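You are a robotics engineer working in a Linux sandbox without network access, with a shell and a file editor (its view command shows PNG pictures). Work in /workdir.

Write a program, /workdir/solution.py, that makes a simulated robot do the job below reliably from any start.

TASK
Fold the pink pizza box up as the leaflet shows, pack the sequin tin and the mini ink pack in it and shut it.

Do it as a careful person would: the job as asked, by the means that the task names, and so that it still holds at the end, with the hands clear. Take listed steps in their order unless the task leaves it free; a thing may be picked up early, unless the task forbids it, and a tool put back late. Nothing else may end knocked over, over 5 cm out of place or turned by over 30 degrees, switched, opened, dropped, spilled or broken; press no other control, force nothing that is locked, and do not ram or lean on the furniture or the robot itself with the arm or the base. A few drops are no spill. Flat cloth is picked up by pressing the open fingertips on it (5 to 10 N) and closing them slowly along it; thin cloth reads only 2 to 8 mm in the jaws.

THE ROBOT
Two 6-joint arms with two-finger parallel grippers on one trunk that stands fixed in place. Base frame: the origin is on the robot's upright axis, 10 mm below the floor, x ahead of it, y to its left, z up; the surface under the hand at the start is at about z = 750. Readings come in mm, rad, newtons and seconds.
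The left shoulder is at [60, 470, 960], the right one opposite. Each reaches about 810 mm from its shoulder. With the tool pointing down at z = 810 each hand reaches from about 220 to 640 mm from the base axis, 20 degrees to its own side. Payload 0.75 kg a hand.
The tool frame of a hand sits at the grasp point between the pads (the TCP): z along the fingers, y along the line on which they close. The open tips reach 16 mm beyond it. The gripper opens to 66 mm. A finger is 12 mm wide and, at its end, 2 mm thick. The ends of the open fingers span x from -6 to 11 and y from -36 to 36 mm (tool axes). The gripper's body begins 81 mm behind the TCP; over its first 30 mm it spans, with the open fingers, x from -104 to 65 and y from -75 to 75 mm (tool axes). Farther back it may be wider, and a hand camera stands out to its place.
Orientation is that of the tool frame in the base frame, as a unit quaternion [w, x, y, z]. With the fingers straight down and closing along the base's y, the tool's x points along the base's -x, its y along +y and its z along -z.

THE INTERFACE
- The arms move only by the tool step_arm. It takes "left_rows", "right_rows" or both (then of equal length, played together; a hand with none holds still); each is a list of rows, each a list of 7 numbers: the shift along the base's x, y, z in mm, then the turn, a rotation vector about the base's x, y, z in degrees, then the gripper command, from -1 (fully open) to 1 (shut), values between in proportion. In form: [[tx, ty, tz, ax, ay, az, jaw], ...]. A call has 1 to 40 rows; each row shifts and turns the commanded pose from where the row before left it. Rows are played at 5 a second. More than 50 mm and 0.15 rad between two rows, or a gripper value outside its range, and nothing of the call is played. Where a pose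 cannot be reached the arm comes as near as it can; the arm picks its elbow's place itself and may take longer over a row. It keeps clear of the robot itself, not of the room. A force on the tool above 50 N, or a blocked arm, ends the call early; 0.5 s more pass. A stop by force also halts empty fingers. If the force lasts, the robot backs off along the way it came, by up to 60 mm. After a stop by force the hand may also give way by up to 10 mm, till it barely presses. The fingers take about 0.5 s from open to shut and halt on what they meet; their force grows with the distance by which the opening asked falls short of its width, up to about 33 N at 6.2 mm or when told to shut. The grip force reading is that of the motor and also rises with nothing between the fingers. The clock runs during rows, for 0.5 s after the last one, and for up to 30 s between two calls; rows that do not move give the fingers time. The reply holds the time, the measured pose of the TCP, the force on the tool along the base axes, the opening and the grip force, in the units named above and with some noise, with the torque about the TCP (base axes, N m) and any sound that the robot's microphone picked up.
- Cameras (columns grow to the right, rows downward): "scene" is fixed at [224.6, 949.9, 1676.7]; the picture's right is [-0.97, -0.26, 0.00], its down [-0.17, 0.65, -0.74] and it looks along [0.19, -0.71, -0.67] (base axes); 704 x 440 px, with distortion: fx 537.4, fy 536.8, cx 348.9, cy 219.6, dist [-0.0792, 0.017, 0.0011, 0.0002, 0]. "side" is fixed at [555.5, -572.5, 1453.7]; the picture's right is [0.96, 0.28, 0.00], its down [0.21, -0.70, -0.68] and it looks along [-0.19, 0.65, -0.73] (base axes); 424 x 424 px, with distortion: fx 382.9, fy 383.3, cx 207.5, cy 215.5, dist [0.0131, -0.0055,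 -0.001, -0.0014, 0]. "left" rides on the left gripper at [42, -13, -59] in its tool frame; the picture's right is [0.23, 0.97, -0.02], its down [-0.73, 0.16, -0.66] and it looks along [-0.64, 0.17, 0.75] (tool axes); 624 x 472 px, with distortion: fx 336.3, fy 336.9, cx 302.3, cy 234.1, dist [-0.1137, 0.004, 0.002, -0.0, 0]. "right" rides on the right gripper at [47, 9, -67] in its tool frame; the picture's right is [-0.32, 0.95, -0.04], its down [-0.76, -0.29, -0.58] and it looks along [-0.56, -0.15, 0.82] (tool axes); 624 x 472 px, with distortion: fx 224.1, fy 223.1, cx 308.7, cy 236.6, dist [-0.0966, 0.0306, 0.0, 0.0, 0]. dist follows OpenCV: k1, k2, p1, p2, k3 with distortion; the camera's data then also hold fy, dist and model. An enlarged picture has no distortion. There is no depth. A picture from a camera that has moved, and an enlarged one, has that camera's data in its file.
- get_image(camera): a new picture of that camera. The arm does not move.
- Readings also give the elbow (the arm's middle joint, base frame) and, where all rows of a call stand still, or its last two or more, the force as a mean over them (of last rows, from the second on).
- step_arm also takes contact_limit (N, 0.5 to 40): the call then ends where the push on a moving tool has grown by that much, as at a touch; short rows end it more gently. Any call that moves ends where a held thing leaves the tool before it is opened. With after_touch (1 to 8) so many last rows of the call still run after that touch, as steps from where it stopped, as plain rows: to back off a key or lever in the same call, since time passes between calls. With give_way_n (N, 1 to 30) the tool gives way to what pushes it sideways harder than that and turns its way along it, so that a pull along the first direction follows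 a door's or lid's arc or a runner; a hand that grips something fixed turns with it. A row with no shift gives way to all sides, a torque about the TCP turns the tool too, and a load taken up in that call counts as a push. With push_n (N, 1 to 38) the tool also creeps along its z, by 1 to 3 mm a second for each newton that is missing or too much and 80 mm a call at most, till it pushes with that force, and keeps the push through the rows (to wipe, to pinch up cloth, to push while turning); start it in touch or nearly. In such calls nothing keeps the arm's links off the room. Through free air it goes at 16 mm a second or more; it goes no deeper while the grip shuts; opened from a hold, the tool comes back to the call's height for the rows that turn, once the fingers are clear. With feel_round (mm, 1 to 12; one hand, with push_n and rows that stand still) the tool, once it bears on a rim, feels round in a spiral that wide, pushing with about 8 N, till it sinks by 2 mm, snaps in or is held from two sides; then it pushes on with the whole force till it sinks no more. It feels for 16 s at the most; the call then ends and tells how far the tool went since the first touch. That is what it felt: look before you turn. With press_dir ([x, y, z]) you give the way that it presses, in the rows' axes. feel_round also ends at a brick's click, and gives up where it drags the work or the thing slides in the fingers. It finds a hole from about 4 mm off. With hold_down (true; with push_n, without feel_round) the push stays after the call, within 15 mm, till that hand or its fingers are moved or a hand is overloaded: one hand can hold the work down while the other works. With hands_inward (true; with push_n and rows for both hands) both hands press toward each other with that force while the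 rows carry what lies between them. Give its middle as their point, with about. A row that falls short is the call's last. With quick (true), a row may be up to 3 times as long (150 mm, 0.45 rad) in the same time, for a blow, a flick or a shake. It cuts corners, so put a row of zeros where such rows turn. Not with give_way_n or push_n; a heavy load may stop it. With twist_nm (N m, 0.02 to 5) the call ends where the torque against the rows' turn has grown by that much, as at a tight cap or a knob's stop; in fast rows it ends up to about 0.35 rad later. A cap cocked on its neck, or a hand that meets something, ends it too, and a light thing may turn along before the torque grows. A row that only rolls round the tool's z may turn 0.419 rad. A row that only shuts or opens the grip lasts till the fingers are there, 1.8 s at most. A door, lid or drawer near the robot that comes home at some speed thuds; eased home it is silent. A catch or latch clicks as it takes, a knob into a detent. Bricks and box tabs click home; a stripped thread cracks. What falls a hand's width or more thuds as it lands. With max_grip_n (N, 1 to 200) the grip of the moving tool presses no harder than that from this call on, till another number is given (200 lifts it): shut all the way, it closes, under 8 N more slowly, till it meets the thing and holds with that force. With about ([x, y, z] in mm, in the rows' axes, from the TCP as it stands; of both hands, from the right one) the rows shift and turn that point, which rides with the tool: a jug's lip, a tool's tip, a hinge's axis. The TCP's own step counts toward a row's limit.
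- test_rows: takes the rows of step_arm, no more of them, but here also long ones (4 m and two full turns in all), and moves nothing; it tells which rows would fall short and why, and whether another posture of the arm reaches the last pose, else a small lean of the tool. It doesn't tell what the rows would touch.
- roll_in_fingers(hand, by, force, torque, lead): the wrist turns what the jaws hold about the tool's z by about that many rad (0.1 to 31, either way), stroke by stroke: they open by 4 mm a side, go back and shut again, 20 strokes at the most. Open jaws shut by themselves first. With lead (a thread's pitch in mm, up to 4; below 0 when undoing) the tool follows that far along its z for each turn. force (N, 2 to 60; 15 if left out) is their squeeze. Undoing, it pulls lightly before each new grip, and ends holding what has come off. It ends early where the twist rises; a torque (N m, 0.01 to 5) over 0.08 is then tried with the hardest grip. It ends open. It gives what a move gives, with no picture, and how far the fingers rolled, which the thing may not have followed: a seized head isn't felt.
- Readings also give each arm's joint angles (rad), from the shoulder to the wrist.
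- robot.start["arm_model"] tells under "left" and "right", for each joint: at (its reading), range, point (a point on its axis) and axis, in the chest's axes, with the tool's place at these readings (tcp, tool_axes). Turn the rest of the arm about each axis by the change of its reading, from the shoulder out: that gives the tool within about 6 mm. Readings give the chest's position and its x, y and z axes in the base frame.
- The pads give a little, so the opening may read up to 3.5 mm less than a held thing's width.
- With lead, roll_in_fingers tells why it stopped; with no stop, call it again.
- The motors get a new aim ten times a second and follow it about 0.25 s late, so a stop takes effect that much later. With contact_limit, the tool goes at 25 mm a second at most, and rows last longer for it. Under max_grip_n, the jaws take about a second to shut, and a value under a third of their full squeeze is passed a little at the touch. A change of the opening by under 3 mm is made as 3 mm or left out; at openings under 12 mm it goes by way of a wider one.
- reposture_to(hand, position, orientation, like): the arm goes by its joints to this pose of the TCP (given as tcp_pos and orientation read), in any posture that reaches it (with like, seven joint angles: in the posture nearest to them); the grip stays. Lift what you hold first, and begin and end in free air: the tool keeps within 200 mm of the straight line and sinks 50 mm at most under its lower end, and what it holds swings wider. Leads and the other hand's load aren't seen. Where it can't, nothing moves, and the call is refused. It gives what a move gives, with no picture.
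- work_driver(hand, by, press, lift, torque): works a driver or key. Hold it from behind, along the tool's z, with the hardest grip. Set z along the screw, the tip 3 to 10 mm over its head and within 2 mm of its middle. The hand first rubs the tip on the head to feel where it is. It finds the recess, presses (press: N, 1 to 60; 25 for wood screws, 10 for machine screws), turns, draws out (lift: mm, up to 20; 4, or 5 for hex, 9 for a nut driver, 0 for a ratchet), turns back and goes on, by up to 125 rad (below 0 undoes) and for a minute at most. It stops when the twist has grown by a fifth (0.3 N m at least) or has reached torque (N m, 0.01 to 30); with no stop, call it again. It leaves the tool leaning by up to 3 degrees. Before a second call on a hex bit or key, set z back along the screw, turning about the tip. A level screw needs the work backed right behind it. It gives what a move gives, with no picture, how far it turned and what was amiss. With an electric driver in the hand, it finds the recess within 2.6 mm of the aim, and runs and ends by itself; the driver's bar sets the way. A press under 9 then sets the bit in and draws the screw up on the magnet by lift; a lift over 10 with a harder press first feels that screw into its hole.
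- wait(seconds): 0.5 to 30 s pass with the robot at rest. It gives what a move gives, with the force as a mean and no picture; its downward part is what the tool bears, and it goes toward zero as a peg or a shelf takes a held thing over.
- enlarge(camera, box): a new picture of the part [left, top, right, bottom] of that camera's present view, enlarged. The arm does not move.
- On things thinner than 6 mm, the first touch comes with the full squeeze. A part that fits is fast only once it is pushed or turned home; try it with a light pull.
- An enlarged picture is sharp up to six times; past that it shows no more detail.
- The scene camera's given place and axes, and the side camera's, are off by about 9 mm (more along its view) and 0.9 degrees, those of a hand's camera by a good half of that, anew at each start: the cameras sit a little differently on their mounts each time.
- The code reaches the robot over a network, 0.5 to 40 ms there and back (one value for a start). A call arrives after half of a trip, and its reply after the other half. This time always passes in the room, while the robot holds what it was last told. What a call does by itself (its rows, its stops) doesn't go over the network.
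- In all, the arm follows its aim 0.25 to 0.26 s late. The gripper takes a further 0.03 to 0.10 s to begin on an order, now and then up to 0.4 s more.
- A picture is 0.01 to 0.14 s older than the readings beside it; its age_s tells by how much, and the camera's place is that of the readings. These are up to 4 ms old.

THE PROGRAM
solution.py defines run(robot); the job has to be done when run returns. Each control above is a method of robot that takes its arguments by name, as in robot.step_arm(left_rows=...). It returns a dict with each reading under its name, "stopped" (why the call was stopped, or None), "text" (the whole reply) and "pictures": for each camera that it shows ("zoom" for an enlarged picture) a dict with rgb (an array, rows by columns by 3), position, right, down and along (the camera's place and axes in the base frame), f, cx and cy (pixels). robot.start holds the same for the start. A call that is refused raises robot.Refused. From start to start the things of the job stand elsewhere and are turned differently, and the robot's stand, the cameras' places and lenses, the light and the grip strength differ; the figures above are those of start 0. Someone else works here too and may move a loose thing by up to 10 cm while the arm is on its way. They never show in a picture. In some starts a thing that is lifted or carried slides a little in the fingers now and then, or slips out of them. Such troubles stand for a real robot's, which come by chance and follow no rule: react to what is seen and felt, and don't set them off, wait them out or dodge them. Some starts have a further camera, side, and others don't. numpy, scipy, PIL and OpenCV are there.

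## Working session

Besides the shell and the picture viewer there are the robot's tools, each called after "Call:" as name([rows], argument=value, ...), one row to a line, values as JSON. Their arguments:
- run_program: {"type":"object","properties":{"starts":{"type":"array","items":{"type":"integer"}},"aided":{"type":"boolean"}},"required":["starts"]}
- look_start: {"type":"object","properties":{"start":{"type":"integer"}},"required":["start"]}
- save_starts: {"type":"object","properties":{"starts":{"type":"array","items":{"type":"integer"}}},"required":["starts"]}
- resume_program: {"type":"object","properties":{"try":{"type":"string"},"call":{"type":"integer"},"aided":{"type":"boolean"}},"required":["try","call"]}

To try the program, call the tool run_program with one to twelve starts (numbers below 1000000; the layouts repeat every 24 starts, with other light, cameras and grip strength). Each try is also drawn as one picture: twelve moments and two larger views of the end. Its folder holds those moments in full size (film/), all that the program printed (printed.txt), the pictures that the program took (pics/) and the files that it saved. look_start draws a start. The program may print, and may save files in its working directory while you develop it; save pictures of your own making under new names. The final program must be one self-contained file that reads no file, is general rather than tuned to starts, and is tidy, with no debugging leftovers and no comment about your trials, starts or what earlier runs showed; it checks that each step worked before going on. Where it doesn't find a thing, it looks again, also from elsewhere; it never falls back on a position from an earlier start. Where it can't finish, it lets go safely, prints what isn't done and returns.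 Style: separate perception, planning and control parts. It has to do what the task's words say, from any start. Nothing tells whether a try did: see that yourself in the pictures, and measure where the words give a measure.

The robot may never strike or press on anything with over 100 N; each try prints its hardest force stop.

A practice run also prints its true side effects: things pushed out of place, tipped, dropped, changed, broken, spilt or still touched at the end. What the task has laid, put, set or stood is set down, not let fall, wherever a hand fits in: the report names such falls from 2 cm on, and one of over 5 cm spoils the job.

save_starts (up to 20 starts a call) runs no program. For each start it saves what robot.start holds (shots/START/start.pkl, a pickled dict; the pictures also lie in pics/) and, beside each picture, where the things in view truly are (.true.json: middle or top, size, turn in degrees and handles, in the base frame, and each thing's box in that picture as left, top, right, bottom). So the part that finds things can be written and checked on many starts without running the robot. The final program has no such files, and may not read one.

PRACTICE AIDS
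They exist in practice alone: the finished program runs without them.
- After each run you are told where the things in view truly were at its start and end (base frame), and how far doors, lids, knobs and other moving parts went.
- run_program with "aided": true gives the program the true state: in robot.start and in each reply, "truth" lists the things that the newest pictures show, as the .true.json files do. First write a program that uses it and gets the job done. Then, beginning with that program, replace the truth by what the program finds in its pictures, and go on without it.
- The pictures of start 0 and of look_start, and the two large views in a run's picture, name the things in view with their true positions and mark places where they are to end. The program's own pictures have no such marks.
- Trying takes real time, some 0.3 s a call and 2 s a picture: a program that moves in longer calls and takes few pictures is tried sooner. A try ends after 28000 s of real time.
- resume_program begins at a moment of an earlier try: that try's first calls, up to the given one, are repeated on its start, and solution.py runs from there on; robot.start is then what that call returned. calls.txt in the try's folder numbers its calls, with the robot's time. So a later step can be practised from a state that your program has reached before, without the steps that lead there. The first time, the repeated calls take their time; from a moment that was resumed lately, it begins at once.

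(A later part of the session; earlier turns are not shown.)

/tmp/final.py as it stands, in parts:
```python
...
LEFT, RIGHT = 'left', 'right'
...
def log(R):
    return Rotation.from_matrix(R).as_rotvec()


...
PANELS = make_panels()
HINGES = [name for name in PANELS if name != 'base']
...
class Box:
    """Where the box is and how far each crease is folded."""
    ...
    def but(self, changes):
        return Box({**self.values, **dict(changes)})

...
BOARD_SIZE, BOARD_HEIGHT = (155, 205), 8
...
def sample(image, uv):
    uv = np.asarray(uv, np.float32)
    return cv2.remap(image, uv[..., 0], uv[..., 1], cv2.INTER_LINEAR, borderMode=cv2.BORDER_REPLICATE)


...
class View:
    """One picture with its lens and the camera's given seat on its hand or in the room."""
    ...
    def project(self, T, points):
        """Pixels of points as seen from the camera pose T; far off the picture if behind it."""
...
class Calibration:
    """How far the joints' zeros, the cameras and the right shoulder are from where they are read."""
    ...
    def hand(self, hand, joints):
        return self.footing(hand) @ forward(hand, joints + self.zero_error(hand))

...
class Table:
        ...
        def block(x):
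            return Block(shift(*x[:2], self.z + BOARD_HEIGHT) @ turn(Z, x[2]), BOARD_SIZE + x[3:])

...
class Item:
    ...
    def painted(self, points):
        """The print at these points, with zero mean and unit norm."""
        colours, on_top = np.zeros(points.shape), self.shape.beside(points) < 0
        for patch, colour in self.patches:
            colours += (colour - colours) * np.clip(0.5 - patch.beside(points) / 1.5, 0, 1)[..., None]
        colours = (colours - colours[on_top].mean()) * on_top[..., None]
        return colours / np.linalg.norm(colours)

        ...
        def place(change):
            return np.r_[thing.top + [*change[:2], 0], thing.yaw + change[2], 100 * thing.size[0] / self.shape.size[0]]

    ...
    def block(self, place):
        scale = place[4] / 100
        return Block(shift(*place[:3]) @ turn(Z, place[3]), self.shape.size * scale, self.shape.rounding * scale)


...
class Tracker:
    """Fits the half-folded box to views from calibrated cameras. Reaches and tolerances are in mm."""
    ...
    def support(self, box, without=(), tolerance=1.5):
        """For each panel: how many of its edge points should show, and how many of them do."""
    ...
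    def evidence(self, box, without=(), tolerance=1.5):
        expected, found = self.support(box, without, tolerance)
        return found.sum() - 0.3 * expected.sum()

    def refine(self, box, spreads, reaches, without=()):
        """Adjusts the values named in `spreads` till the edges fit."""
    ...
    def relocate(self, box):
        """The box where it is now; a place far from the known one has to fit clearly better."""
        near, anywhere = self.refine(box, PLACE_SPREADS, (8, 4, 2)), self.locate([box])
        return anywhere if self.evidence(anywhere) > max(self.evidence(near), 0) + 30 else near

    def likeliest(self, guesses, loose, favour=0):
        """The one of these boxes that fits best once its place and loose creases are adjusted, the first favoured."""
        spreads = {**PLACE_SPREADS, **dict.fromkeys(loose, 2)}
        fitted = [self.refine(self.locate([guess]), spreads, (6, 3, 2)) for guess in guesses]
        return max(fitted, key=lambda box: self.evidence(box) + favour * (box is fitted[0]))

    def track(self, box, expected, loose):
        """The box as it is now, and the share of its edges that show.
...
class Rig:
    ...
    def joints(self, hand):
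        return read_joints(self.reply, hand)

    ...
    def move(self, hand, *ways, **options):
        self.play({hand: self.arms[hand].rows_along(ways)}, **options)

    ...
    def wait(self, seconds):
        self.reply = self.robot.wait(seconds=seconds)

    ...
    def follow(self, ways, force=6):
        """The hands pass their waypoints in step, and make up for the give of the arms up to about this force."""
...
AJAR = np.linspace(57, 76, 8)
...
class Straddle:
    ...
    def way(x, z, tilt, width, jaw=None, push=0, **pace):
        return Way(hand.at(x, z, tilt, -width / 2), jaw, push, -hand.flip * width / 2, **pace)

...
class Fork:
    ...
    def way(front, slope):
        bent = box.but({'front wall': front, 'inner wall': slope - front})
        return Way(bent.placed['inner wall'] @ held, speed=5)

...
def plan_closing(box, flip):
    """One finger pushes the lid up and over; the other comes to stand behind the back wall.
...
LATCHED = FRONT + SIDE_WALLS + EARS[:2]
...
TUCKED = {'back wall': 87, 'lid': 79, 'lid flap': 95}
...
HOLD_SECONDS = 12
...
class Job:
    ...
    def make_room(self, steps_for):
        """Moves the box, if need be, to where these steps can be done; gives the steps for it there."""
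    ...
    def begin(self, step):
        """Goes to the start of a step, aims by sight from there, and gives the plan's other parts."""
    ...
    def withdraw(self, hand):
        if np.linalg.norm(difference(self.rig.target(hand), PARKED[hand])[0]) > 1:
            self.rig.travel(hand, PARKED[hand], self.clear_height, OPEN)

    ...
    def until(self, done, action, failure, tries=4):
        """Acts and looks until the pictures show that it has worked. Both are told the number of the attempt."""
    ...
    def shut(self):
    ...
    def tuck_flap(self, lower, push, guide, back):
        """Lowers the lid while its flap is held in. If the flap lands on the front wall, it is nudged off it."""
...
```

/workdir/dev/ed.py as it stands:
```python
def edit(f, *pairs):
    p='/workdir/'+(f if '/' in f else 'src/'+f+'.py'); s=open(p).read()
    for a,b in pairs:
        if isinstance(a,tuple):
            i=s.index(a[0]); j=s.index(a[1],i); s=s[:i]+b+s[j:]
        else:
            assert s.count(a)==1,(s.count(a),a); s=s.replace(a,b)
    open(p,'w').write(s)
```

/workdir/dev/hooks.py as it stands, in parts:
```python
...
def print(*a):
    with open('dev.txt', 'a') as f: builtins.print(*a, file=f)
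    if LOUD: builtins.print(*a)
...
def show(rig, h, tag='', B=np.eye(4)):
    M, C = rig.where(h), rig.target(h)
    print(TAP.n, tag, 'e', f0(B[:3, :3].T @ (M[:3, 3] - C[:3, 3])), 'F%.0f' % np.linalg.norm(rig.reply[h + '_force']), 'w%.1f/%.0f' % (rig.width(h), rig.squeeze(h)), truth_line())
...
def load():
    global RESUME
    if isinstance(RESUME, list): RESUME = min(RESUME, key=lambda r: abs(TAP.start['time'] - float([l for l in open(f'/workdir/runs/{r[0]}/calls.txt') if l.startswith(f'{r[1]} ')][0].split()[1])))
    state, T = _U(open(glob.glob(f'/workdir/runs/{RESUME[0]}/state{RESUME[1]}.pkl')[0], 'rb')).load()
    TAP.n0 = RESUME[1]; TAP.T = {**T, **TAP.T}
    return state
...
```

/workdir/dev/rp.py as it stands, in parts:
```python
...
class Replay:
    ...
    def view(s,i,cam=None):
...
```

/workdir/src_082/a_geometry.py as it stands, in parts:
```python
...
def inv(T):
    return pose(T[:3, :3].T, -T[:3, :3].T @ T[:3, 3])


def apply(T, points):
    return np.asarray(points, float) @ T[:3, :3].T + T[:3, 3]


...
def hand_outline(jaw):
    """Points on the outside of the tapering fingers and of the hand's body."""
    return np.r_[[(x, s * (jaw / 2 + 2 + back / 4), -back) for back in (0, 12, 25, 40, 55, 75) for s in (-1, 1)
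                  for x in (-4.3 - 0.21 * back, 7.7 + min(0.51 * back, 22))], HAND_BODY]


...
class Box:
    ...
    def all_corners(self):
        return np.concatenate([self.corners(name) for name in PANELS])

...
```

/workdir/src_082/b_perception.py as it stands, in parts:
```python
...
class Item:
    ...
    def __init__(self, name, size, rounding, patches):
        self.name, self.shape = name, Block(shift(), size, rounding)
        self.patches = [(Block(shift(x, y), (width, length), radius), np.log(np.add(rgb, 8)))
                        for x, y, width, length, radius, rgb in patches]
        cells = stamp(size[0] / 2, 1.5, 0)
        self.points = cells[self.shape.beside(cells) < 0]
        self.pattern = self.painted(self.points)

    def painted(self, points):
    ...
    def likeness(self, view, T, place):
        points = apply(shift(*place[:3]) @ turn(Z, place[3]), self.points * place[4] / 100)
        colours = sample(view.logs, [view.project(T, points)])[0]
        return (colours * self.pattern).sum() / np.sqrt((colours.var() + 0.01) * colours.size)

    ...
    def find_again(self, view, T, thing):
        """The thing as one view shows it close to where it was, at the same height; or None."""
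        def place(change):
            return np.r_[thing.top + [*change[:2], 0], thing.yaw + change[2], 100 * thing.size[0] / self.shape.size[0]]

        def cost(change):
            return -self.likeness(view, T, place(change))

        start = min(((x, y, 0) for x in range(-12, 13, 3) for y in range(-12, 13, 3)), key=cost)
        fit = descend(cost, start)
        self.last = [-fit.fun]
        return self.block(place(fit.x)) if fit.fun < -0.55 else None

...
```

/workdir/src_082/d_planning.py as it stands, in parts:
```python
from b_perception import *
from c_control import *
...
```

```bash
cd /workdir/dev; cat > e.py <<'EOF'
from ed import edit
edit('b_perception',("""        self.pattern = self.painted(self.points)
""","""        x, y, _ = self.points.T / size[0]
        self.shades = np.linalg.qr(np.transpose([x ** i * y ** j for i in range(4) for j in range(4 - i)]))[0]
        self.pattern = self.unshaded(self.painted(self.points))
        self.pattern /= np.linalg.norm(self.pattern)

    def unshaded(self, colours):
        \"\"\"The colours of the top without the smooth changes of brightness that shadows make.\"\"\"
        return colours - (colours.mean(1) @ self.shades @ self.shades.T)[:, None]
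"""),
("colours = sample(view.logs, [view.project(T, points)])[0]","colours = self.unshaded(sample(view.logs, [view.project(T, points)])[0])"),
("        return self.block(place(fit.x)) if fit.fun < -0.55 else None",
"""        least_likeness = np.interp(np.linalg.norm(fit.x[:2]), (4, 8), (0.42, 0.6))
        return self.block(place(fit.x)) if -fit.fun > least_likeness else None"""))
EOF
python3 e.py; grep -h " item " ../runs/0{64,69,7?}_*/dev.txt | grep "\[[^]]*,[^]]*,"| cut -c1-110; grep " flap " ../runs/0{64,69,7?}_*/dev.txt | grep -v crease | cut -d/ -f3,4 | sed 's/.dev.txt:[0-9]* flap//' | tr '\n' ';'
python3 - <<'EOF'
from rp import *
R=Replay('082_start240'); print(R.levels)
b=Box({'x':290,'y':120,'z':R.blank['z'],'yaw':-5,**dict.fromkeys(HINGES,90),**TUCKED})
tr=Tracker([R.view(637,'left'),R.view(638,'right')],R.cal,R.levels,b.frame[:3,3])
s=tr.likeliest([b],TUCKED); print({k:round(s[k],1) for k in ('x','y','yaw',*TUCKED)},tr.evidence(s))
v=R.view(622); tr=Tracker([v],R.cal,R.levels,s.frame[:3,3]+25*Z)
for a in (95,52,64):
    f=tr.likeliest([s.but({**TUCKED,'lid flap':a})],TUCKED); print(a,[round(f[k],1) for k in ('x','y','yaw',*TUCKED)],tr.evidence(f),np.round(tr.support(f)).astype(int))
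print(list(PANELS))
EOF
```

```text
72  item ST [0.87, 0.84, 0.56, 0.86] err -1.0 0.7 1.0 w-1.7 in box 117 -246 23
72  item MIP [0.31, 0.84, 0.69, 0.76] err -1.5 1.7 1.2 w-0.1 in box 141 -323 24
547  item ST [0.32, 0.9, 0.86, 0.27] err -0.5 0.4 1.6 w-1.2 in box 27 6 18
557  item MIP [0.57, 0.83, 0.54, 0.74] err -1.7 0.6 2.5 w-0.4 in box -74 -359 25
72  item ST [0.8, 0.74, 0.12, 0.87] err 0.1 0.2 0.7 w-1.0 in box 173 -326 23
72  item MIP [0.86, 0.52, 0.18, 0.79] err 0.4 0.6 0.8 w0.3 in box 66 -361 24
457  item ST [0.27, 0.87, 0.2, 0.78] err -0.4 0.8 -1.3 w-0.4 in box 27 6 16
494  item MIP [0.75, 0.89, 0.41, 0.78] err -1.0 0.9 -0.2 w0.6 in box -34 7 18
72  item ST [-0.07, -0.1, 0.69, 0.85] err -0.0 2.0 3.3 w-2.2 in box 58 -381 24
72  item MIP [0.08, -0.03, 0.74, 0.85] err -0.6 2.1 1.7 w-0.5 in box 116 -443 26
72  item ST [0.9, 0.89, 0.02, 0.83] err -1.6 -0.1 0.7 w-0.9 in box -47 -368 23
72  item MIP [0.88, 0.86, 0.23, 0.77] err -0.6 0.8 0.7 w-0.3 in box -108 -304 25
563  item ST [0.87, 0.89, 0.04, 0.82] err -1.9 -0.3 1.3 w-1.3 in box 117 -404 23
547  item MIP [0.71, 0.86, 0.8, 0.08] err -0.1 -0.0 -0.2 w0.5 in box -31 1 19
72  item ST [0.84, 0.16, -0.2, 0.87] err 0.2 -0.9 1.2 w-1.8 in box 177 -310 22
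72  item MIP [0.56, 0.87, 0.17, 0.83] err 0.2 -0.3 0.7 w0.2 in box 125 -397 24
624  item ST [0.21, 0.89, 0.81, 0.02] err -0.3 0.5 2.0 w-0.6 in box 28 8 20
72  item ST [0.34, 0.87, 0.6, 0.88] err 0.4 -2.0 0.2 w-1.8 in box -313 -160 24
72  item MIP [0.84, 0.88, 0.75, 0.79] err 0.8 -0.9 -0.5 w0.4 in box -203 -132 24
483  item ST [0.43, 0.87, 0.61, 0.88] err 0.6 -1.8 -0.1 w-1.9 in box 15 -426 24
517  item ST [0.26, 0.88, 0.74, 0.12] err -0.1 -1.9 0.8 w-1.3 in box 28 2 19
496  item ST [0.84, 0.87, 0.57, 0.84] err 1.0 0.8 1.4 w-1.6 in box 86 -243 25
577  item MIP [0.45, 0.87, 0.79, 0.36] err -0.2 -0.7 1.7 w-0.1 in box -33 4 20
72  item ST [0.8, 0.78, 0.16, 0.79] err -2.2 0.1 -0.1 w-1.7 in box 83 -360 24
72  item MIP [0.83, 0.79, 0.57, 0.75] err -2.8 0.2 0.9 w-0.4 in box 13 -339 25
76  item ST [0.07, -0.11, 0.12, 0.88, 0.15, 0.88] err 3.4 -1.6 -4.9 w-0.8 in box -146 -217 18
76  item MIP [0.12, 0.18, -0.04, 0.87, -0.11, 0.87] err 4.9 -1.8 -4.6 w1.2 in box -101 -304 20
514  item ST [0.87, 0.87, 0.74, 0.85] err 1.2 0.7 1.4 w-1.4 in box -55 -330 24
583  item ST [0.89, 0.32, 0.84, 0.41] err 1.1 1.0 3.4 w-1.3 in box 35 -324 27
629  item ST [0.3, 0.88, 0.79, 0.06] err -1.1 0.7 1.3 w-0.7 in box 29 10 19
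72  item ST [0.87, 0.85, -0.22, 0.67] err 2.2 -0.6 -0.1 w-1.8 in box -294 -149 25
72  item MIP [0.87, 0.87, 0.0, 0.77] err 1.1 0.5 0.2 w0.1 in box -278 -225 24
419  item ST [0.83, 0.82, -0.1, 0.66, -0.08, 0.74] err 1.6 -0.2 1.6 w-2.4 in box -14 -318 27
72  item ST [0.2, 0.86, -0.01, 0.85] err 4.5 0.5 1.6 w-1.3 in box -23 -406 25
72  item MIP [0.87, 0.84, 0.02, 0.81] err 3.3 -0.1 1.3 w0.1 in box -69 -329 24
451  item ST [0.47, 0.88, 0.01, 0.86] err 4.2 -0.7 2.5 w-1.3 in box 41 -478 25
567  item MIP [0.45, 0.83, 0.69, 0.77] err -0.2 -0.7 1.8 w-0.3 in box -34 4 21
72  item ST [0.85, -0.03, 0.67, 0.24] err -1.3 3.1 2.9 w-1.9 in box 175 -307 24
72  item MIP [0.4, 0.87, 0.32, 0.81] err -0.9 2.5 0.4 w0.3 in box 122 -395 23
501  item ST [0.85, 0.09, 0.09, 0.86] err -0.4 2.2 1.4 w-1.7 in box 204 -261 22
541  item ST [0.84, 0.29, 0.06, 0.87] err -1.1 1.9 1.5 w-1.7 in box 199 -297 22
610  item MIP [0.56, 0.85, 0.77, 0.3] err -0.3 0.9 2.1 w-0.2 in box -30 8 20
72  item ST [0.76, 0.84, 0.66, 0.74] err 2.8 0.2 1.3 w-1.3 in box -310 298 25
72  item MIP [0.51, 0.9, 0.04, 0.77] err 2.6 0.9 2.1 w0.9 in box -333 203 26
600  item ST [0.28, 0.86, 0.82, 0.35] err 1.8 -0.8 0.9 w-1.1 in box 25 6 18
639  item MIP [0.69, 0.84, 0.76, 0.79] err 2.2 -0.6 2.0 w0.2 in box -34 4 19
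563  item ST [0.83, 0.82, 0.78, 0.85] err -1.6 1.3 1.2 w-1.9 in box 33 -333 24
72  item ST [0.31, 0.87, -0.1, 0.83] err 0.8 -1.5 1.4 w-1.9 in box -313 -160 25
72  item MIP [0.8, 0.85, 0.05, 0.77] err 1.1 -0.0 0.8 w0.4 in box -202 -131 25
72  item ST [0.83, 0.85, 0.75, 0.85] err 2.7 1.9 0.8 w-1.0 in box 31 -344 25
72  item MIP [0.83, 0.64, 0.78, 0.81] err 2.9 1.7 1.4 w0.2 in box 139 -338 25
630  item MIP [0.71, 0.85, 0.35, 0.8] err 0.5 2.0 -0.1 w0.6 in box 3 -374 25
1148  item MIP [0.36, 0.24, 0.23, 0.72, 0.76, 0.8] err 2.6 2.4 1.8 w0.0 in box 71 -306 26
566  item ST [0.24, 0.9, 0.82, 0.82] err 1.1 -0.4 3.3 w-0.9 in box 27 5 19
576  item MIP [0.49, 0.83, 0.72, 0.74] err -0.4 1.7 -0.5 w-0.1 in box -72 -356 23
72  item ST [0.82, 0.86, 0.12, 0.84] err -0.0 0.8 0.1 w-1.2 in box -42 -303 25
72  item MIP [0.74, 0.85, 0.21, 0.77] err 0.5 0.1 0.3 w0.3 in box -80 -215 25
512  item ST [0.74, 0.85, -0.11, 0.83] err 1.2 1.4 0.1 w-1.4 in box 172 -402 24
72  item ST [0.88, 0.86, -0.31, 0.56] err 2.0 0.6 -1.7 w-1.2 in box -293 -149 23
72  item MIP [0.86, 0.87, 0.03, 0.75] err 1.6 1.4 -1.4 w0.5 in box -276 -226 23
480  item ST [0.87, 0.84, 0.67, 0.67] err 2.3 0.4 0.1 w-1.7 in box -2 -290 25
490  item ST [0.8, 0.8, 0.23, 0.8] err 0.5 0.2 1.5 w-1.8 in box 97 -269 25
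527  item ST [0.52, 0.88, 0.82, 0.81] err 0.6 -0.7 0.8 w-1.0 in box 24 3 19
72  item ST [0.84, 0.77, 0.68, 0.81] err 2.7 1.4 0.8 w-1.2 in box 31 -344 25
72  item MIP [0.85, 0.63, 0.75, 0.78] err 2.3 1.3 2.1 w-0.2 in box 139 -339 26
1065  item ST [0.87, 0.86, 0.68, 0.73] err 2.4 1.2 -0.1 w-1.0 in box -65 -366 24
722  item MIP [0.65, 0.85, 0.27, 0.79] err 0.6 1.4 1.7 w0.2 in box -64 -370 27
749  item MIP [0.55, 0.85, 0.26, 0.77] err 1.0 1.6 0.5 w0.4 in box -62 -370 25
776  item MIP [0.71, 0.85, 0.27, 0.8] err 0.9 0.9 2.4 w0.2 in box -63 -371 27
509  item ST [0.73, 0.77, 0.51, 0.84] err 1.8 0.7 1.9 w-2.1 in box 74 -381 23
71  item ST [0.68, 0.36, 0.38, 0.56] err 6.0 0.0 1.7 w-1.4 in box -22 -406 25
71  item MIP [0.87, 0.67, 0.65, 0.76] err 4.8 0.1 1.1 w-0.2 in box -68 -328 24
490  item ST [0.8, 0.46, -0.34, 0.86] err 5.5 -0.4 2.3 w-1.3 in box 43 -534 25
535  item ST [0.51, 0.89, 0.25, 0.85] err -0.2 0.9 -0.6 w-0.8 in box 26 8 16
545  item MIP [0.79, 0.47, 0.32, 0.68] err 4.1 0.0 0.6 w0.0 in box -50 -398 24
71  item ST [0.83, 0.83, -0.04, 0.8] err -1.7 1.5 -1.4 w-1.0 in box -41 -302 24
71  item MIP [0.8, 0.83, 0.18, 0.76] err -0.6 1.8 -1.1 w0.1 in box -79 -214 24
488  item ST [0.73, 0.82, -0.23, 0.73] err -1.1 1.3 -0.5 w-1.6 in box 151 -435 23
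538  item MIP [0.56, 0.84, 0.25, 0.8] err -0.9 -0.2 1.5 w-0.5 in box 26 -335 24
576  item MIP [0.28, 0.87, 0.03, 0.26, 0.03, 0.84] err 0.9 0.7 -0.9 w0.4 in box -38 1 16
064_start13 88 77 94 84 88 109;064_start14 90 77 96 124 130 163;064_start16 88 81 94 99 117 129;064_start17 88 77 94 23 23 61;064_start19 87 79 96 52 57 99;064_start20 88 81 95 126 120 146;064_start22 91 78 96 95 92 141;064_start3 90 78 95 41 40 70;064_start5 90 77 96 70 74 119;069_start10 88 78 64 5 22 29;069_start10/dev.txt:Trying again: the flap has missed the box;069_start10 89 76 95 -13 9 39;069_start121 88 80 97 79 92 121;069_start21 87 79 94 88 92 108;069_start24 88 78 95 83 81 117;069_start28 89 77 96 108 119 146;069_start3 87 80 94 133 134 172;069_start30 84 80 51 30 31 23;069_start30/dev.txt:Trying again: the flap has missed the box;069_start30 88 76 93 25 29 58;069_start31 88 78 94 48 50 88;069_start33 90 79 95 88 99 116;069_start47 88 77 93 74 77 111;069_start98 88 81 95 103 120 134;070_start100 89 79 94 45 44 68;070_start108 91 77 96 45 63 118;070_start109 88 76 50 108 103 131;070_start109/dev.txt:Trying again: the flap has missed the box;070_start109 89 76 95 99 97 120;070_start110 88 79 94 84 87 103;070_start111 90 78 95 104 123 152;070_start114 89 80 94 23 24 63;070_start30 89 77 95 77 86 111;070_start32 88 79 95 77 85 107;076_start107 90 75 96 125 129 174;076_start108 90 76 95 42 80 125;076_start109 89 76 94 86 86 109;076_start115 89 79 95 81 99 118;076_start127 89 78 95 38 41 74;076_start138 89 78 95 23 27 54;076_start145 90 76 95 57 61 98;076_start157 88 81 94 113 117 153;{'left': array([-0.07,  0.21], dtype=float32), 'right': array([-0.14,  0.17], dtype=float32), 'side': array([-0.13,  0.17], dtype=float32)}
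{'x': np.float64(355.2), 'y': np.float64(116.0), 'yaw': np.float64(-6.5), 'back wall': np.float64(85.0), 'lid': np.float64(79.1), 'lid flap': np.float64(94.8)} 208.28127318276043
95 [np.float64(355.4), np.float64(119.8), np.float64(-5.7), np.float64(89.5), np.float64(77.0), np.float64(93.9)] 45.598855566492375 [[ 0 26 41  6  0  0 28  4  0  0  0  5  0  0  6]
 [ 0 25 16  4  0  0 22  4  0  0  0  4  0  0  6]]
52 [np.float64(355.5), np.float64(119.9), np.float64(-6.4), np.float64(84.0), np.float64(82.5), np.float64(44.9)] 47.80565353590737 [[ 0 26  2  1  0  0 63  3  0  0  0  0  0  0  0]
 [ 0 24  2  0  0  0 47  3  0  0  0  0  0  0  0]]
64 [np.float64(355.4), np.float64(119.8), np.float64(-5.9), np.float64(86.3), np.float64(80.3), np.float64(64.7)] 24.819352021844068 [[ 0 26  7  4  0  0 63  4  0  0  0  3  0  0  0]
 [ 0 25  5  3  0  0 18  4  0  0  0  3  0  0  0]]
['base', 'front wall', 'wall top', 'inner wall', 'back wall', 'lid', 'lid flap', 'left side', 'left front ear', 'left back ear', 'left lid wing', 'right side', 'right front ear', 'right back ear', 'right lid wing']
```

```bash
cd /workdir/dev; python3 - <<'EOF'
from rp import *
R=Replay('082_start240')
b=Box({'x':355,'y':120,'z':R.blank['z'],'yaw':-6,**dict.fromkeys(HINGES,90),'back wall':36,'lid':0,'lid flap':54})
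loose=set(HINGES)-set(LATCHED)
tr=Tracker([R.view(637,'left'),R.view(638,'right')],R.cal,R.levels,b.all_corners().mean(0))
s,q=tr.track(b,{'back wall': 70, 'lid': 42, 'lid flap': 60},loose); print(q,{k:round(float(s[k]),1) for k in ('x','y','yaw',*loose)})
for i,h in ((641,'right'),(646,'left')):
    v=R.view(i); tr=Tracker([v],R.cal,R.levels,s.all_corners().mean(0)); seen=tr.relocate(s); seen=tr.refine(seen,{'x':1,'y':1,'yaw':.3},(4,2)); print(h,[round(float(seen[k]),1) for k in ('x','y','yaw')])
    H=inv(s.frame)@R.cal.hand(h,v.joints[h]); print(H[:3])
for w in chain(*plan_closing(s,1)[:2]):
    H=inv(s.frame)@w.T; print(np.round(apply(H,-w.jaw/2*Y)[1:]),np.round(apply(H,w.jaw/2*Y)[1:]),round(w.jaw),round(apply(H,hand_outline(w.jaw))[:,2].min()),end=' | ')
EOF
grep -n "def hand_outline" -A14 ../src/a_geometry.py; for r in 069_start10 069_start30 070_start109; do grep -A9 "has missed" ../runs/$r/dev.txt | cut -c1-110; done
```

```text
0.5543094203238951 {'x': 355.1, 'y': 116.6, 'yaw': -6.5, 'right lid wing': 90.5, 'back wall': 122.0, 'left lid wing': 101.5, 'left back ear': 86.3, 'lid': 27.2, 'right back ear': 86.3, 'lid flap': 113.4}
right [355.8, 120.0, -7.5]
[[   0.     -1.     -0.      0.22]
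 [  -0.57   -0.      0.82 -103.82]
 [  -0.82   -0.     -0.57  109.24]]
left [356.5, 109.6, -1.6]
[[ -1.     0.     0.     2.64]
 [  0.     0.41  -0.91 139.6 ]
 [ -0.    -0.91  -0.41 109.04]]
[106.  93.] [133.  33.] 66 31 | [33. 61.] [60.  0.] 66 -2 | [27. 51.] [54. -9.] 66 -11 | [31. 54.] [59. -6.] 66 -8 | [36. 56.] [64. -3.] 66 -5 | [40. 58.] [67.  6.] 59 4 | [45. 60.] [67. 19.] 47 17 | [50. 61.] [67. 30.] 35 26 | [55. 62.] [67. 41.] 24 34 | [60. 63.] [71. 44.] 22 37 | [60. 63.] [71. 44.] 22 37 | [58. 66.] [69. 47.] 22 40 | [55. 68.] [67. 49.] 22 42 | [53. 71.] [67. 47.] 28 42 | [50. 73.] [67. 44.] 33 42 | [47. 75.] [67. 41.] 39 39 | [44. 76.] [67. 37.] 46 35 | [40. 78.] [67. 32.] 52 31 | [37. 79.] [67. 28.] 59 26 | [33. 80.] [67. 24.] 65 22 | [29. 81.] [67. 27.] 65 26 | [26. 81.] [67. 31.] 65 29 | [22. 81.] [67. 34.] 65 33 | 162:def hand_outline(jaw):
163-    """Points on the outside of the tapering fingers and of the hand's body."""
164-    return np.r_[[(x, s * (jaw / 2 + 2 + back / 4), -back) for back in (0, 12, 25, 40, 55, 75) for s in (-1, 1)
165-                  for x in (-4.3 - 0.21 * back, 7.7 + min(0.51 * back, 22))], HAND_BODY]
166-
167-
168-def gravity_torques(hand, q):
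169-    T, points, axes = arm_chain(hand, q)
170-    shoulder, elbow, wrist = points[[0, 2, 3]]
171-    masses = [(1, (shoulder + elbow) / 2, 0.8), (2, (elbow + wrist) / 2, 0.75),
172-              (5, wrist + 90 * T[:3, 2] - 12 * T[:3, 0], 0.75)]
173-    torques = np.zeros(6)
174-    for last, centre, mass in masses:
175-        moments = (np.cross(centre - points, -9.81e-3 * mass * Z) * axes).sum(1)
176-        torques[:last + 1] += moments[:last + 1]
Trying again: the flap has missed the box
607  look q0.59 8s B 349 105 -3  | err BW+34 L-52 LF-7 LLW+6 RLW+14 BAD
FAULT 619 stopped in row 21 (left hand): the force on the tool passed its limit at 51 N (the reading
Trying again: stopped in row 21 (left hand): the force on the tool passed its limit at 51 N (the readings are 
636  look q0.73 8s B 353 104 -4 BW51 L47 LF59 | err RLW+19 BAD
651 over e 1 2 -0 F8 w64.4/0 B 352 104 -4 BW90 L55
672 down e 0 -0 -0 F7 w64.6/0 B 353 103 -4 BW87 L79 LF95 RLW88
672  right e -1 1 0 F5 w49.9/0 B 353 103 -4 
676 flap 89 76 95 -13 9 39
678 home e 0 1 -0 F13 w65.8/4 B 353 102 -4 L95 LF85
Trying again: the flap has missed the box
550  look q0.72 10s B 337 65 -7 BW50 L45 LF63 | err  
563 over e -2 0 -0 F6 w64.6/0 B 337 64 -7 BW88 L58
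584 down e -1 -1 1 F6 w65.0/0 B 339 65 -7 L78 LF95
584  right e 1 0 2 F11 w50.0/0 B 339 65 -7 
587 flap 88 76 93 25 29 58
589 home e -1 1 -1 F6 w65.0/1 B 339 67 -7 L95 LF85
597  look q0.84 4s B 338 67 -7  | err L-6 
[597 shut done]
Trying again: the flap has missed the box
1237  look q0.66 6s B 321 138 -6  | err  
1251 over e -0 0 -0 F6 w65.5/0 B 321 138 -7 t1 BW90 L56 LF60
1272 down e -0 1 -0 F4 w65.5/0 B 320 138 -7 BW87 L79 LF95
1272  right e 0 -0 -0 F4 w50.1/0 B 320 138 -7 
1276 flap 89 76 95 99 97 120
1278 home e -0 1 -1 F7 w65.9/1 B 318 140 -8 L95 LF85
1287  look q0.82 6s B 318 140 -8  | err  
[1287 shut done]
```

```bash
cd /workdir/dev; cat > e.py <<'EOF'
from ed import edit
edit('b_perception',("*range(0, 125, 4))),","*range(0, STOPS.get(name, 125), 4))),"),
("BOARD_SIZE, BOARD_HEIGHT =","STOPS = {'front wall': 90, 'back wall': 90, 'lid': 97}\nBOARD_SIZE, BOARD_HEIGHT ="))
edit('d_planning',("def plan_closing(box, flip):",'''def is_tucked(box):
    return box['back wall'] + box['lid'] > 155 and box['lid flap'] > 80


def plan_closing(box, flip):'''),
("""    A lid that is bent already is pushed close to its crease till the back wall is upright.
""","""    A lid that is bent already is pushed close to its crease till the back wall is upright.
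    One that is ajar with its flap tucked in is only pressed home.
"""),
("    wall, lid = box['back wall'], box['lid']\n","    wall, lid = min(box['back wall'], 90), box['lid']\n"),
("    home = [way(90, a) for a in np.linspace(AJAR[-1], 90, 5)]","""    if is_tucked(box):
        ready, up, over = way(90, wall + lid - 102), [], []
    home = [way(90, a) for a in np.linspace(AJAR[-1], 90, 5)]"""))
edit('e_job',("[tucked, tucked.but({'lid flap': 52}), tucked.but({'lid flap': 64})], TUCKED)","[tucked, tucked.but({'lid flap': 56}), tucked.but({'lid flap': 65})], TUCKED, 25)"),
(("    def shut(self):","    def tuck_flap("),'''    def shut(self):
        rig = self.rig

        def close(attempt):
            tucking, closing = self.make_room(closing_steps)
            if is_tucked(self.box):
                over, _, home, leave = self.begin(closing)
                rig.move(LEFT, *over)
            else:
                home, leave = self.swing_lid_in(tucking, closing)
            self.expected = {'back wall': 89, 'lid': 91, 'lid flap': 88}
            rig.move(LEFT, *home)
            rig.wait(30 if attempt else HOLD_SECONDS)
            show(rig, LEFT, 'home')
            rig.move(LEFT, *leave)
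            self.withdraw(RIGHT)

        self.until(lambda _: self.box['back wall'] + self.box['lid'] > 172, close, 'the lid does not stay shut')

    def swing_lid_in(self, tucking, closing):
        """Brings the lid over with the tray held down, and tucks it in. Gives what is left of the left hand's plan."""
        rig = self.rig
        pin, unpin, ready, *tuck = self.begin(tucking)
        rig.move(RIGHT, *pin)
        over, down, *left = self.begin(closing)
        self.expected = {'back wall': 60, 'lid': 45, 'lid flap': 60}
        rig.move(LEFT, *over[:-2])
        rig.follow({LEFT: over[-2:]})
        show(rig, LEFT, 'over')
        rig.move(RIGHT, *unpin, *ready)
        self.tuck_flap(down, *tuck)
        return left

'''))
EOF
python3 e.py; cat looks.py; cat > lid.py <<'EOF'
from rp import *
import re
def cases():
    R=Replay('082_start240')
    b=Box({'x':355,'y':120,'z':R.blank['z'],'yaw':-6,**dict.fromkeys(HINGES,90),'back wall':36,'lid':0,'lid flap':54})
    yield '240',[R.view(637,'left'),R.view(638,'right')],R.cal,R.levels,b,set(HINGES)-set(LATCHED),(85,79,95)
    for d in sorted(glob.glob('/workdir/runs/0[67][0-9]_start*')):
        if not os.path.exists(d+'/notes.pkl') or not os.path.getsize(d+'/notes.pkl') or ' home ' not in open(d+'/dev.txt').read() or d.split('/')[-1]<'069': continue
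        L=pickle.load(open(d+'/log.pkl','rb'))
        for n in pickle.load(open(d+'/notes.pkl','rb')):
            if n[0]=='look' and 'lid' in n[4]:
                vs=[]
                for i in range(n[1],n[2]):
                    nm,k,r=L[i]
                    if 'camera' in k: vs.append(View(k['camera'],r['pictures'].get('zoom') or r['pictures'][k['camera']],rd))
                    elif vs: break
                    else: rd=r
                yield d[14:],vs,Calibration(n[7]),n[8],Box(n[3]),n[5],[round(n[6][k]) for k in TUCKED]
        del L
if __name__=='__main__':
  for name,vs,cal,lev,b,loose,true in cases():
    out=[]
    for e in ((60,45,60),(89,91,88)):
        if true[1]>90 and e[0]==60: continue
        tr=Tracker(vs,cal,lev,b.all_corners().mean(0)); s,q=tr.track(b,dict(zip(TUCKED,e)),loose); out.append([round(s[k]) for k in TUCKED]+[round(float(q),2)])
    ev=[]
    for e in ((88,95,85),(87,87,90),(86,79,95),(51,46,60)):
        f=tr.likeliest([s.but(zip(TUCKED,e))],TUCKED); ev.append('%.0f:%.0f'%(f['back wall']+f['lid'],tr.evidence(f)))
    print(name,true,*out,*ev,flush=True)
EOF
timeout 570 python3 lid.py
```

```text
from common import *
from d_planning import *
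ab=lambda n:''.join(w[0] for w in n.split()).upper() if n in HINGES else n
class Look: pass
def looks(run, pick=lambda k:True):
    for d in sorted(glob.glob(f'/workdir/runs/{run}')):
        L=pickle.load(open(d+'/log.pkl','rb')); N=pickle.load(open(d+'/notes.pkl','rb'))
        for note in N:
            if note[0]!='look': continue
            k=Look(); _,n0,k.n,before,k.expected,k.locked,truth,errors,k.levels=note
            k.levels={c:(v if np.size(v)==2 else (v-CLEAR_DROP,v+CLEAR_DROP)) for c,v in k.levels.items()}
            k.before,k.truth,k.cal,k.run=Box(before),Box(truth),Calibration(errors),d.split('/')[-1]; k.n-=1
            if not pick(k): continue
            k.views=[]
            for name,a,r in L[n0:k.n+1]:
                if name in('enlarge','get_image'): k.views.append(View(a['camera'],list(r['pictures'].values())[0],last))
                else: last=r
            k.tracker=lambda views=None,k=k:Tracker(views or k.views[:3],k.cal,k.levels,k.truth.all_corners().mean(0))
            yield k
def errs(b,t,lim=4):
    d={k:wrap(b[k]-t[k]) for k in('x','y','yaw',*HINGES)}
    return ' '.join('%s%+.0f'%(ab(k),v) for k,v in d.items() if abs(v)>(lim if k in HINGES else 2.5))
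def draw(view,cal,box,names=PANELS,col=(0,255,0),im=None):
    im=view.rgb.copy() if im is None else im
    for n in names: cv2.polylines(im,[view.project(cal.camera(view),box.corners(n)).astype(np.int32)],True,col,1)
    return im
def tile(ims,c,w):
    h=w*3//4; out=[]
    for a in ims:
        if a.ndim==2: a=cv2.cvtColor(np.clip(a,0,255).astype(np.uint8),cv2.COLOR_GRAY2RGB)
        s=min(w/a.shape[1],h/a.shape[0]); a=cv2.resize(a,None,fx=s,fy=s,interpolation=cv2.INTER_AREA)[:h,:w]; o=np.zeros((h,w,3),np.uint8); o[:a.shape[0],:a.shape[1]]=a; out.append(o)
    while len(out)%c: out.append(out[0]*0)
    cv2.imwrite('/workdir/dev/a.png',np.vstack([np.hstack(out[i:i+c]) for i in range(0,len(out),c)])[:,:,::-1])
240 (85, 79, 95) [85, 79, 117, 0.72] [85, 79, 117, 0.72] 181:146 164:218 164:219 97:-99Traceback (most recent call last):
  File "/workdir/dev/lid.py", line 25, in <module>
    tr=Tracker(vs,cal,lev,b.all_corners().mean(0)); s,q=tr.track(b,dict(zip(TUCKED,e)),loose); out.append([round(s[k]) for k in TUCKED]+[round(float(q),2)])
  File "/workdir/src/b_perception.py", line 505, in __init__
    T, (table, card) = calibration.camera(view), pink_levels[view.camera]
       ^^^^^^^^^^^^^
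TypeError: cannot unpack non-iterable numpy.float32 object
```

```bash
cd /workdir; ls; ls dev; wc -l src/*.py; diff -r src src_082 | head -250
```

```text
dev
old
pics
runs
shots
solution.py
src
src_056
src_058
src_059
src_064
src_069
src_070
src_076
src_082
start0
a.png
b.png
bd.py
c1.py
c2.py
c3.py
c4.py
calls.py
cl.py
common.py
dry.py
ds.py
ds2.py
e.py
e1.py
e2.py
e3.py
e4.py
ed.py
fake.py
fake2.py
feas.py
final.sh
fl.py
h1.py
hands.py
hooks.py
it.py
itds.py
ite.py
lib.py
lid.py
lint.py
looks.py
ls_.py
m1.py
m2.py
m3.py
m4.py
m5.py
mont.py
moved.py
mp.py
p1.py
pics.py
plib.py
pr.py
rp.py
sight.py
st.py
sv.pkl
sv.py
t.py
t1.py
t2.py
tb0.pkl
tb12.pkl
tb7.pkl
tip_common.py
tips.py
top.py
tr.py
wl.py
wr.py
x.sh
   284 src/a_geometry.py
   658 src/b_perception.py
   257 src/c_control.py
   642 src/d_planning.py
   516 src/e_job.py
  2357 total
diff -r src/b_perception.py src_082/b_perception.py
9d8
< STOPS = {'front wall': 90, 'back wall': 90, 'lid': 97}
413,420c412
<         x, y, _ = self.points.T / size[0]
<         self.shades = np.linalg.qr(np.transpose([x ** i * y ** j for i in range(4) for j in range(4 - i)]))[0]
<         self.pattern = self.unshaded(self.painted(self.points))
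<         self.pattern /= np.linalg.norm(self.pattern)
< 
<     def unshaded(self, colours):
<         """The colours of the top without the smooth changes of brightness that shadows make."""
<         return colours - (colours.mean(1) @ self.shades @ self.shades.T)[:, None]
---
>         self.pattern = self.painted(self.points)
448c440
<         colours = self.unshaded(sample(view.logs, [view.project(T, points)])[0])
---
>         colours = sample(view.logs, [view.project(T, points)])[0]
482,483c474
<         least_likeness = np.interp(np.linalg.norm(fit.x[:2]), (4, 8), (0.42, 0.6))
<         return self.block(place(fit.x)) if -fit.fun > least_likeness else None
---
>         return self.block(place(fit.x)) if fit.fun < -0.55 else None
580c571
<             box = max((box.but({name: angle}) for angle in (box[name], *range(0, STOPS.get(name, 125), 4))),
---
>             box = max((box.but({name: angle}) for angle in (box[name], *range(0, 125, 4))),
diff -r src/d_planning.py src_082/d_planning.py
365,368d364
< def is_tucked(box):
<     return box['back wall'] + box['lid'] > 155 and box['lid flap'] > 80
< 
< 
373d368
<     One that is ajar with its flap tucked in is only pressed home.
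376c371
<     wall, lid = min(box['back wall'], 90), box['lid']
---
>     wall, lid = box['back wall'], box['lid']
391,392d385
<     if is_tucked(box):
<         ready, up, over = way(90, wall + lid - 102), [], []
diff -r src/e_job.py src_082/e_job.py
119c119
<         seen = tracker.likeliest([tucked, tucked.but({'lid flap': 56}), tucked.but({'lid flap': 65})], TUCKED, 25)
---
>         seen = tracker.likeliest([tucked, tucked.but({'lid flap': 52}), tucked.but({'lid flap': 64})], TUCKED)
450,454c450,458
<             if is_tucked(self.box):
<                 over, _, home, leave = self.begin(closing)
<                 rig.move(LEFT, *over)
<             else:
<                 home, leave = self.swing_lid_in(tucking, closing)
---
>             pin, unpin, ready, *tuck = self.begin(tucking)
>             rig.move(RIGHT, *pin)
>             over, down, home, leave = self.begin(closing)
>             self.expected = {'back wall': 70, 'lid': 42, 'lid flap': 60}
>             rig.move(LEFT, *over[:-2])
>             rig.follow({LEFT: over[-2:]})
>             show(rig, LEFT, 'over')
>             rig.move(RIGHT, *unpin, *ready)
>             self.tuck_flap(down, *tuck)
463,476d466
< 
<     def swing_lid_in(self, tucking, closing):
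<         """Brings the lid over with the tray held down, and tucks it in. Gives what is left of the left hand's plan."""
<         rig = self.rig
<         pin, unpin, ready, *tuck = self.begin(tucking)
<         rig.move(RIGHT, *pin)
<         over, down, *left = self.begin(closing)
<         self.expected = {'back wall': 60, 'lid': 45, 'lid flap': 60}
<         rig.move(LEFT, *over[:-2])
<         rig.follow({LEFT: over[-2:]})
<         show(rig, LEFT, 'over')
<         rig.move(RIGHT, *unpin, *ready)
<         self.tuck_flap(down, *tuck)
<         return left
```

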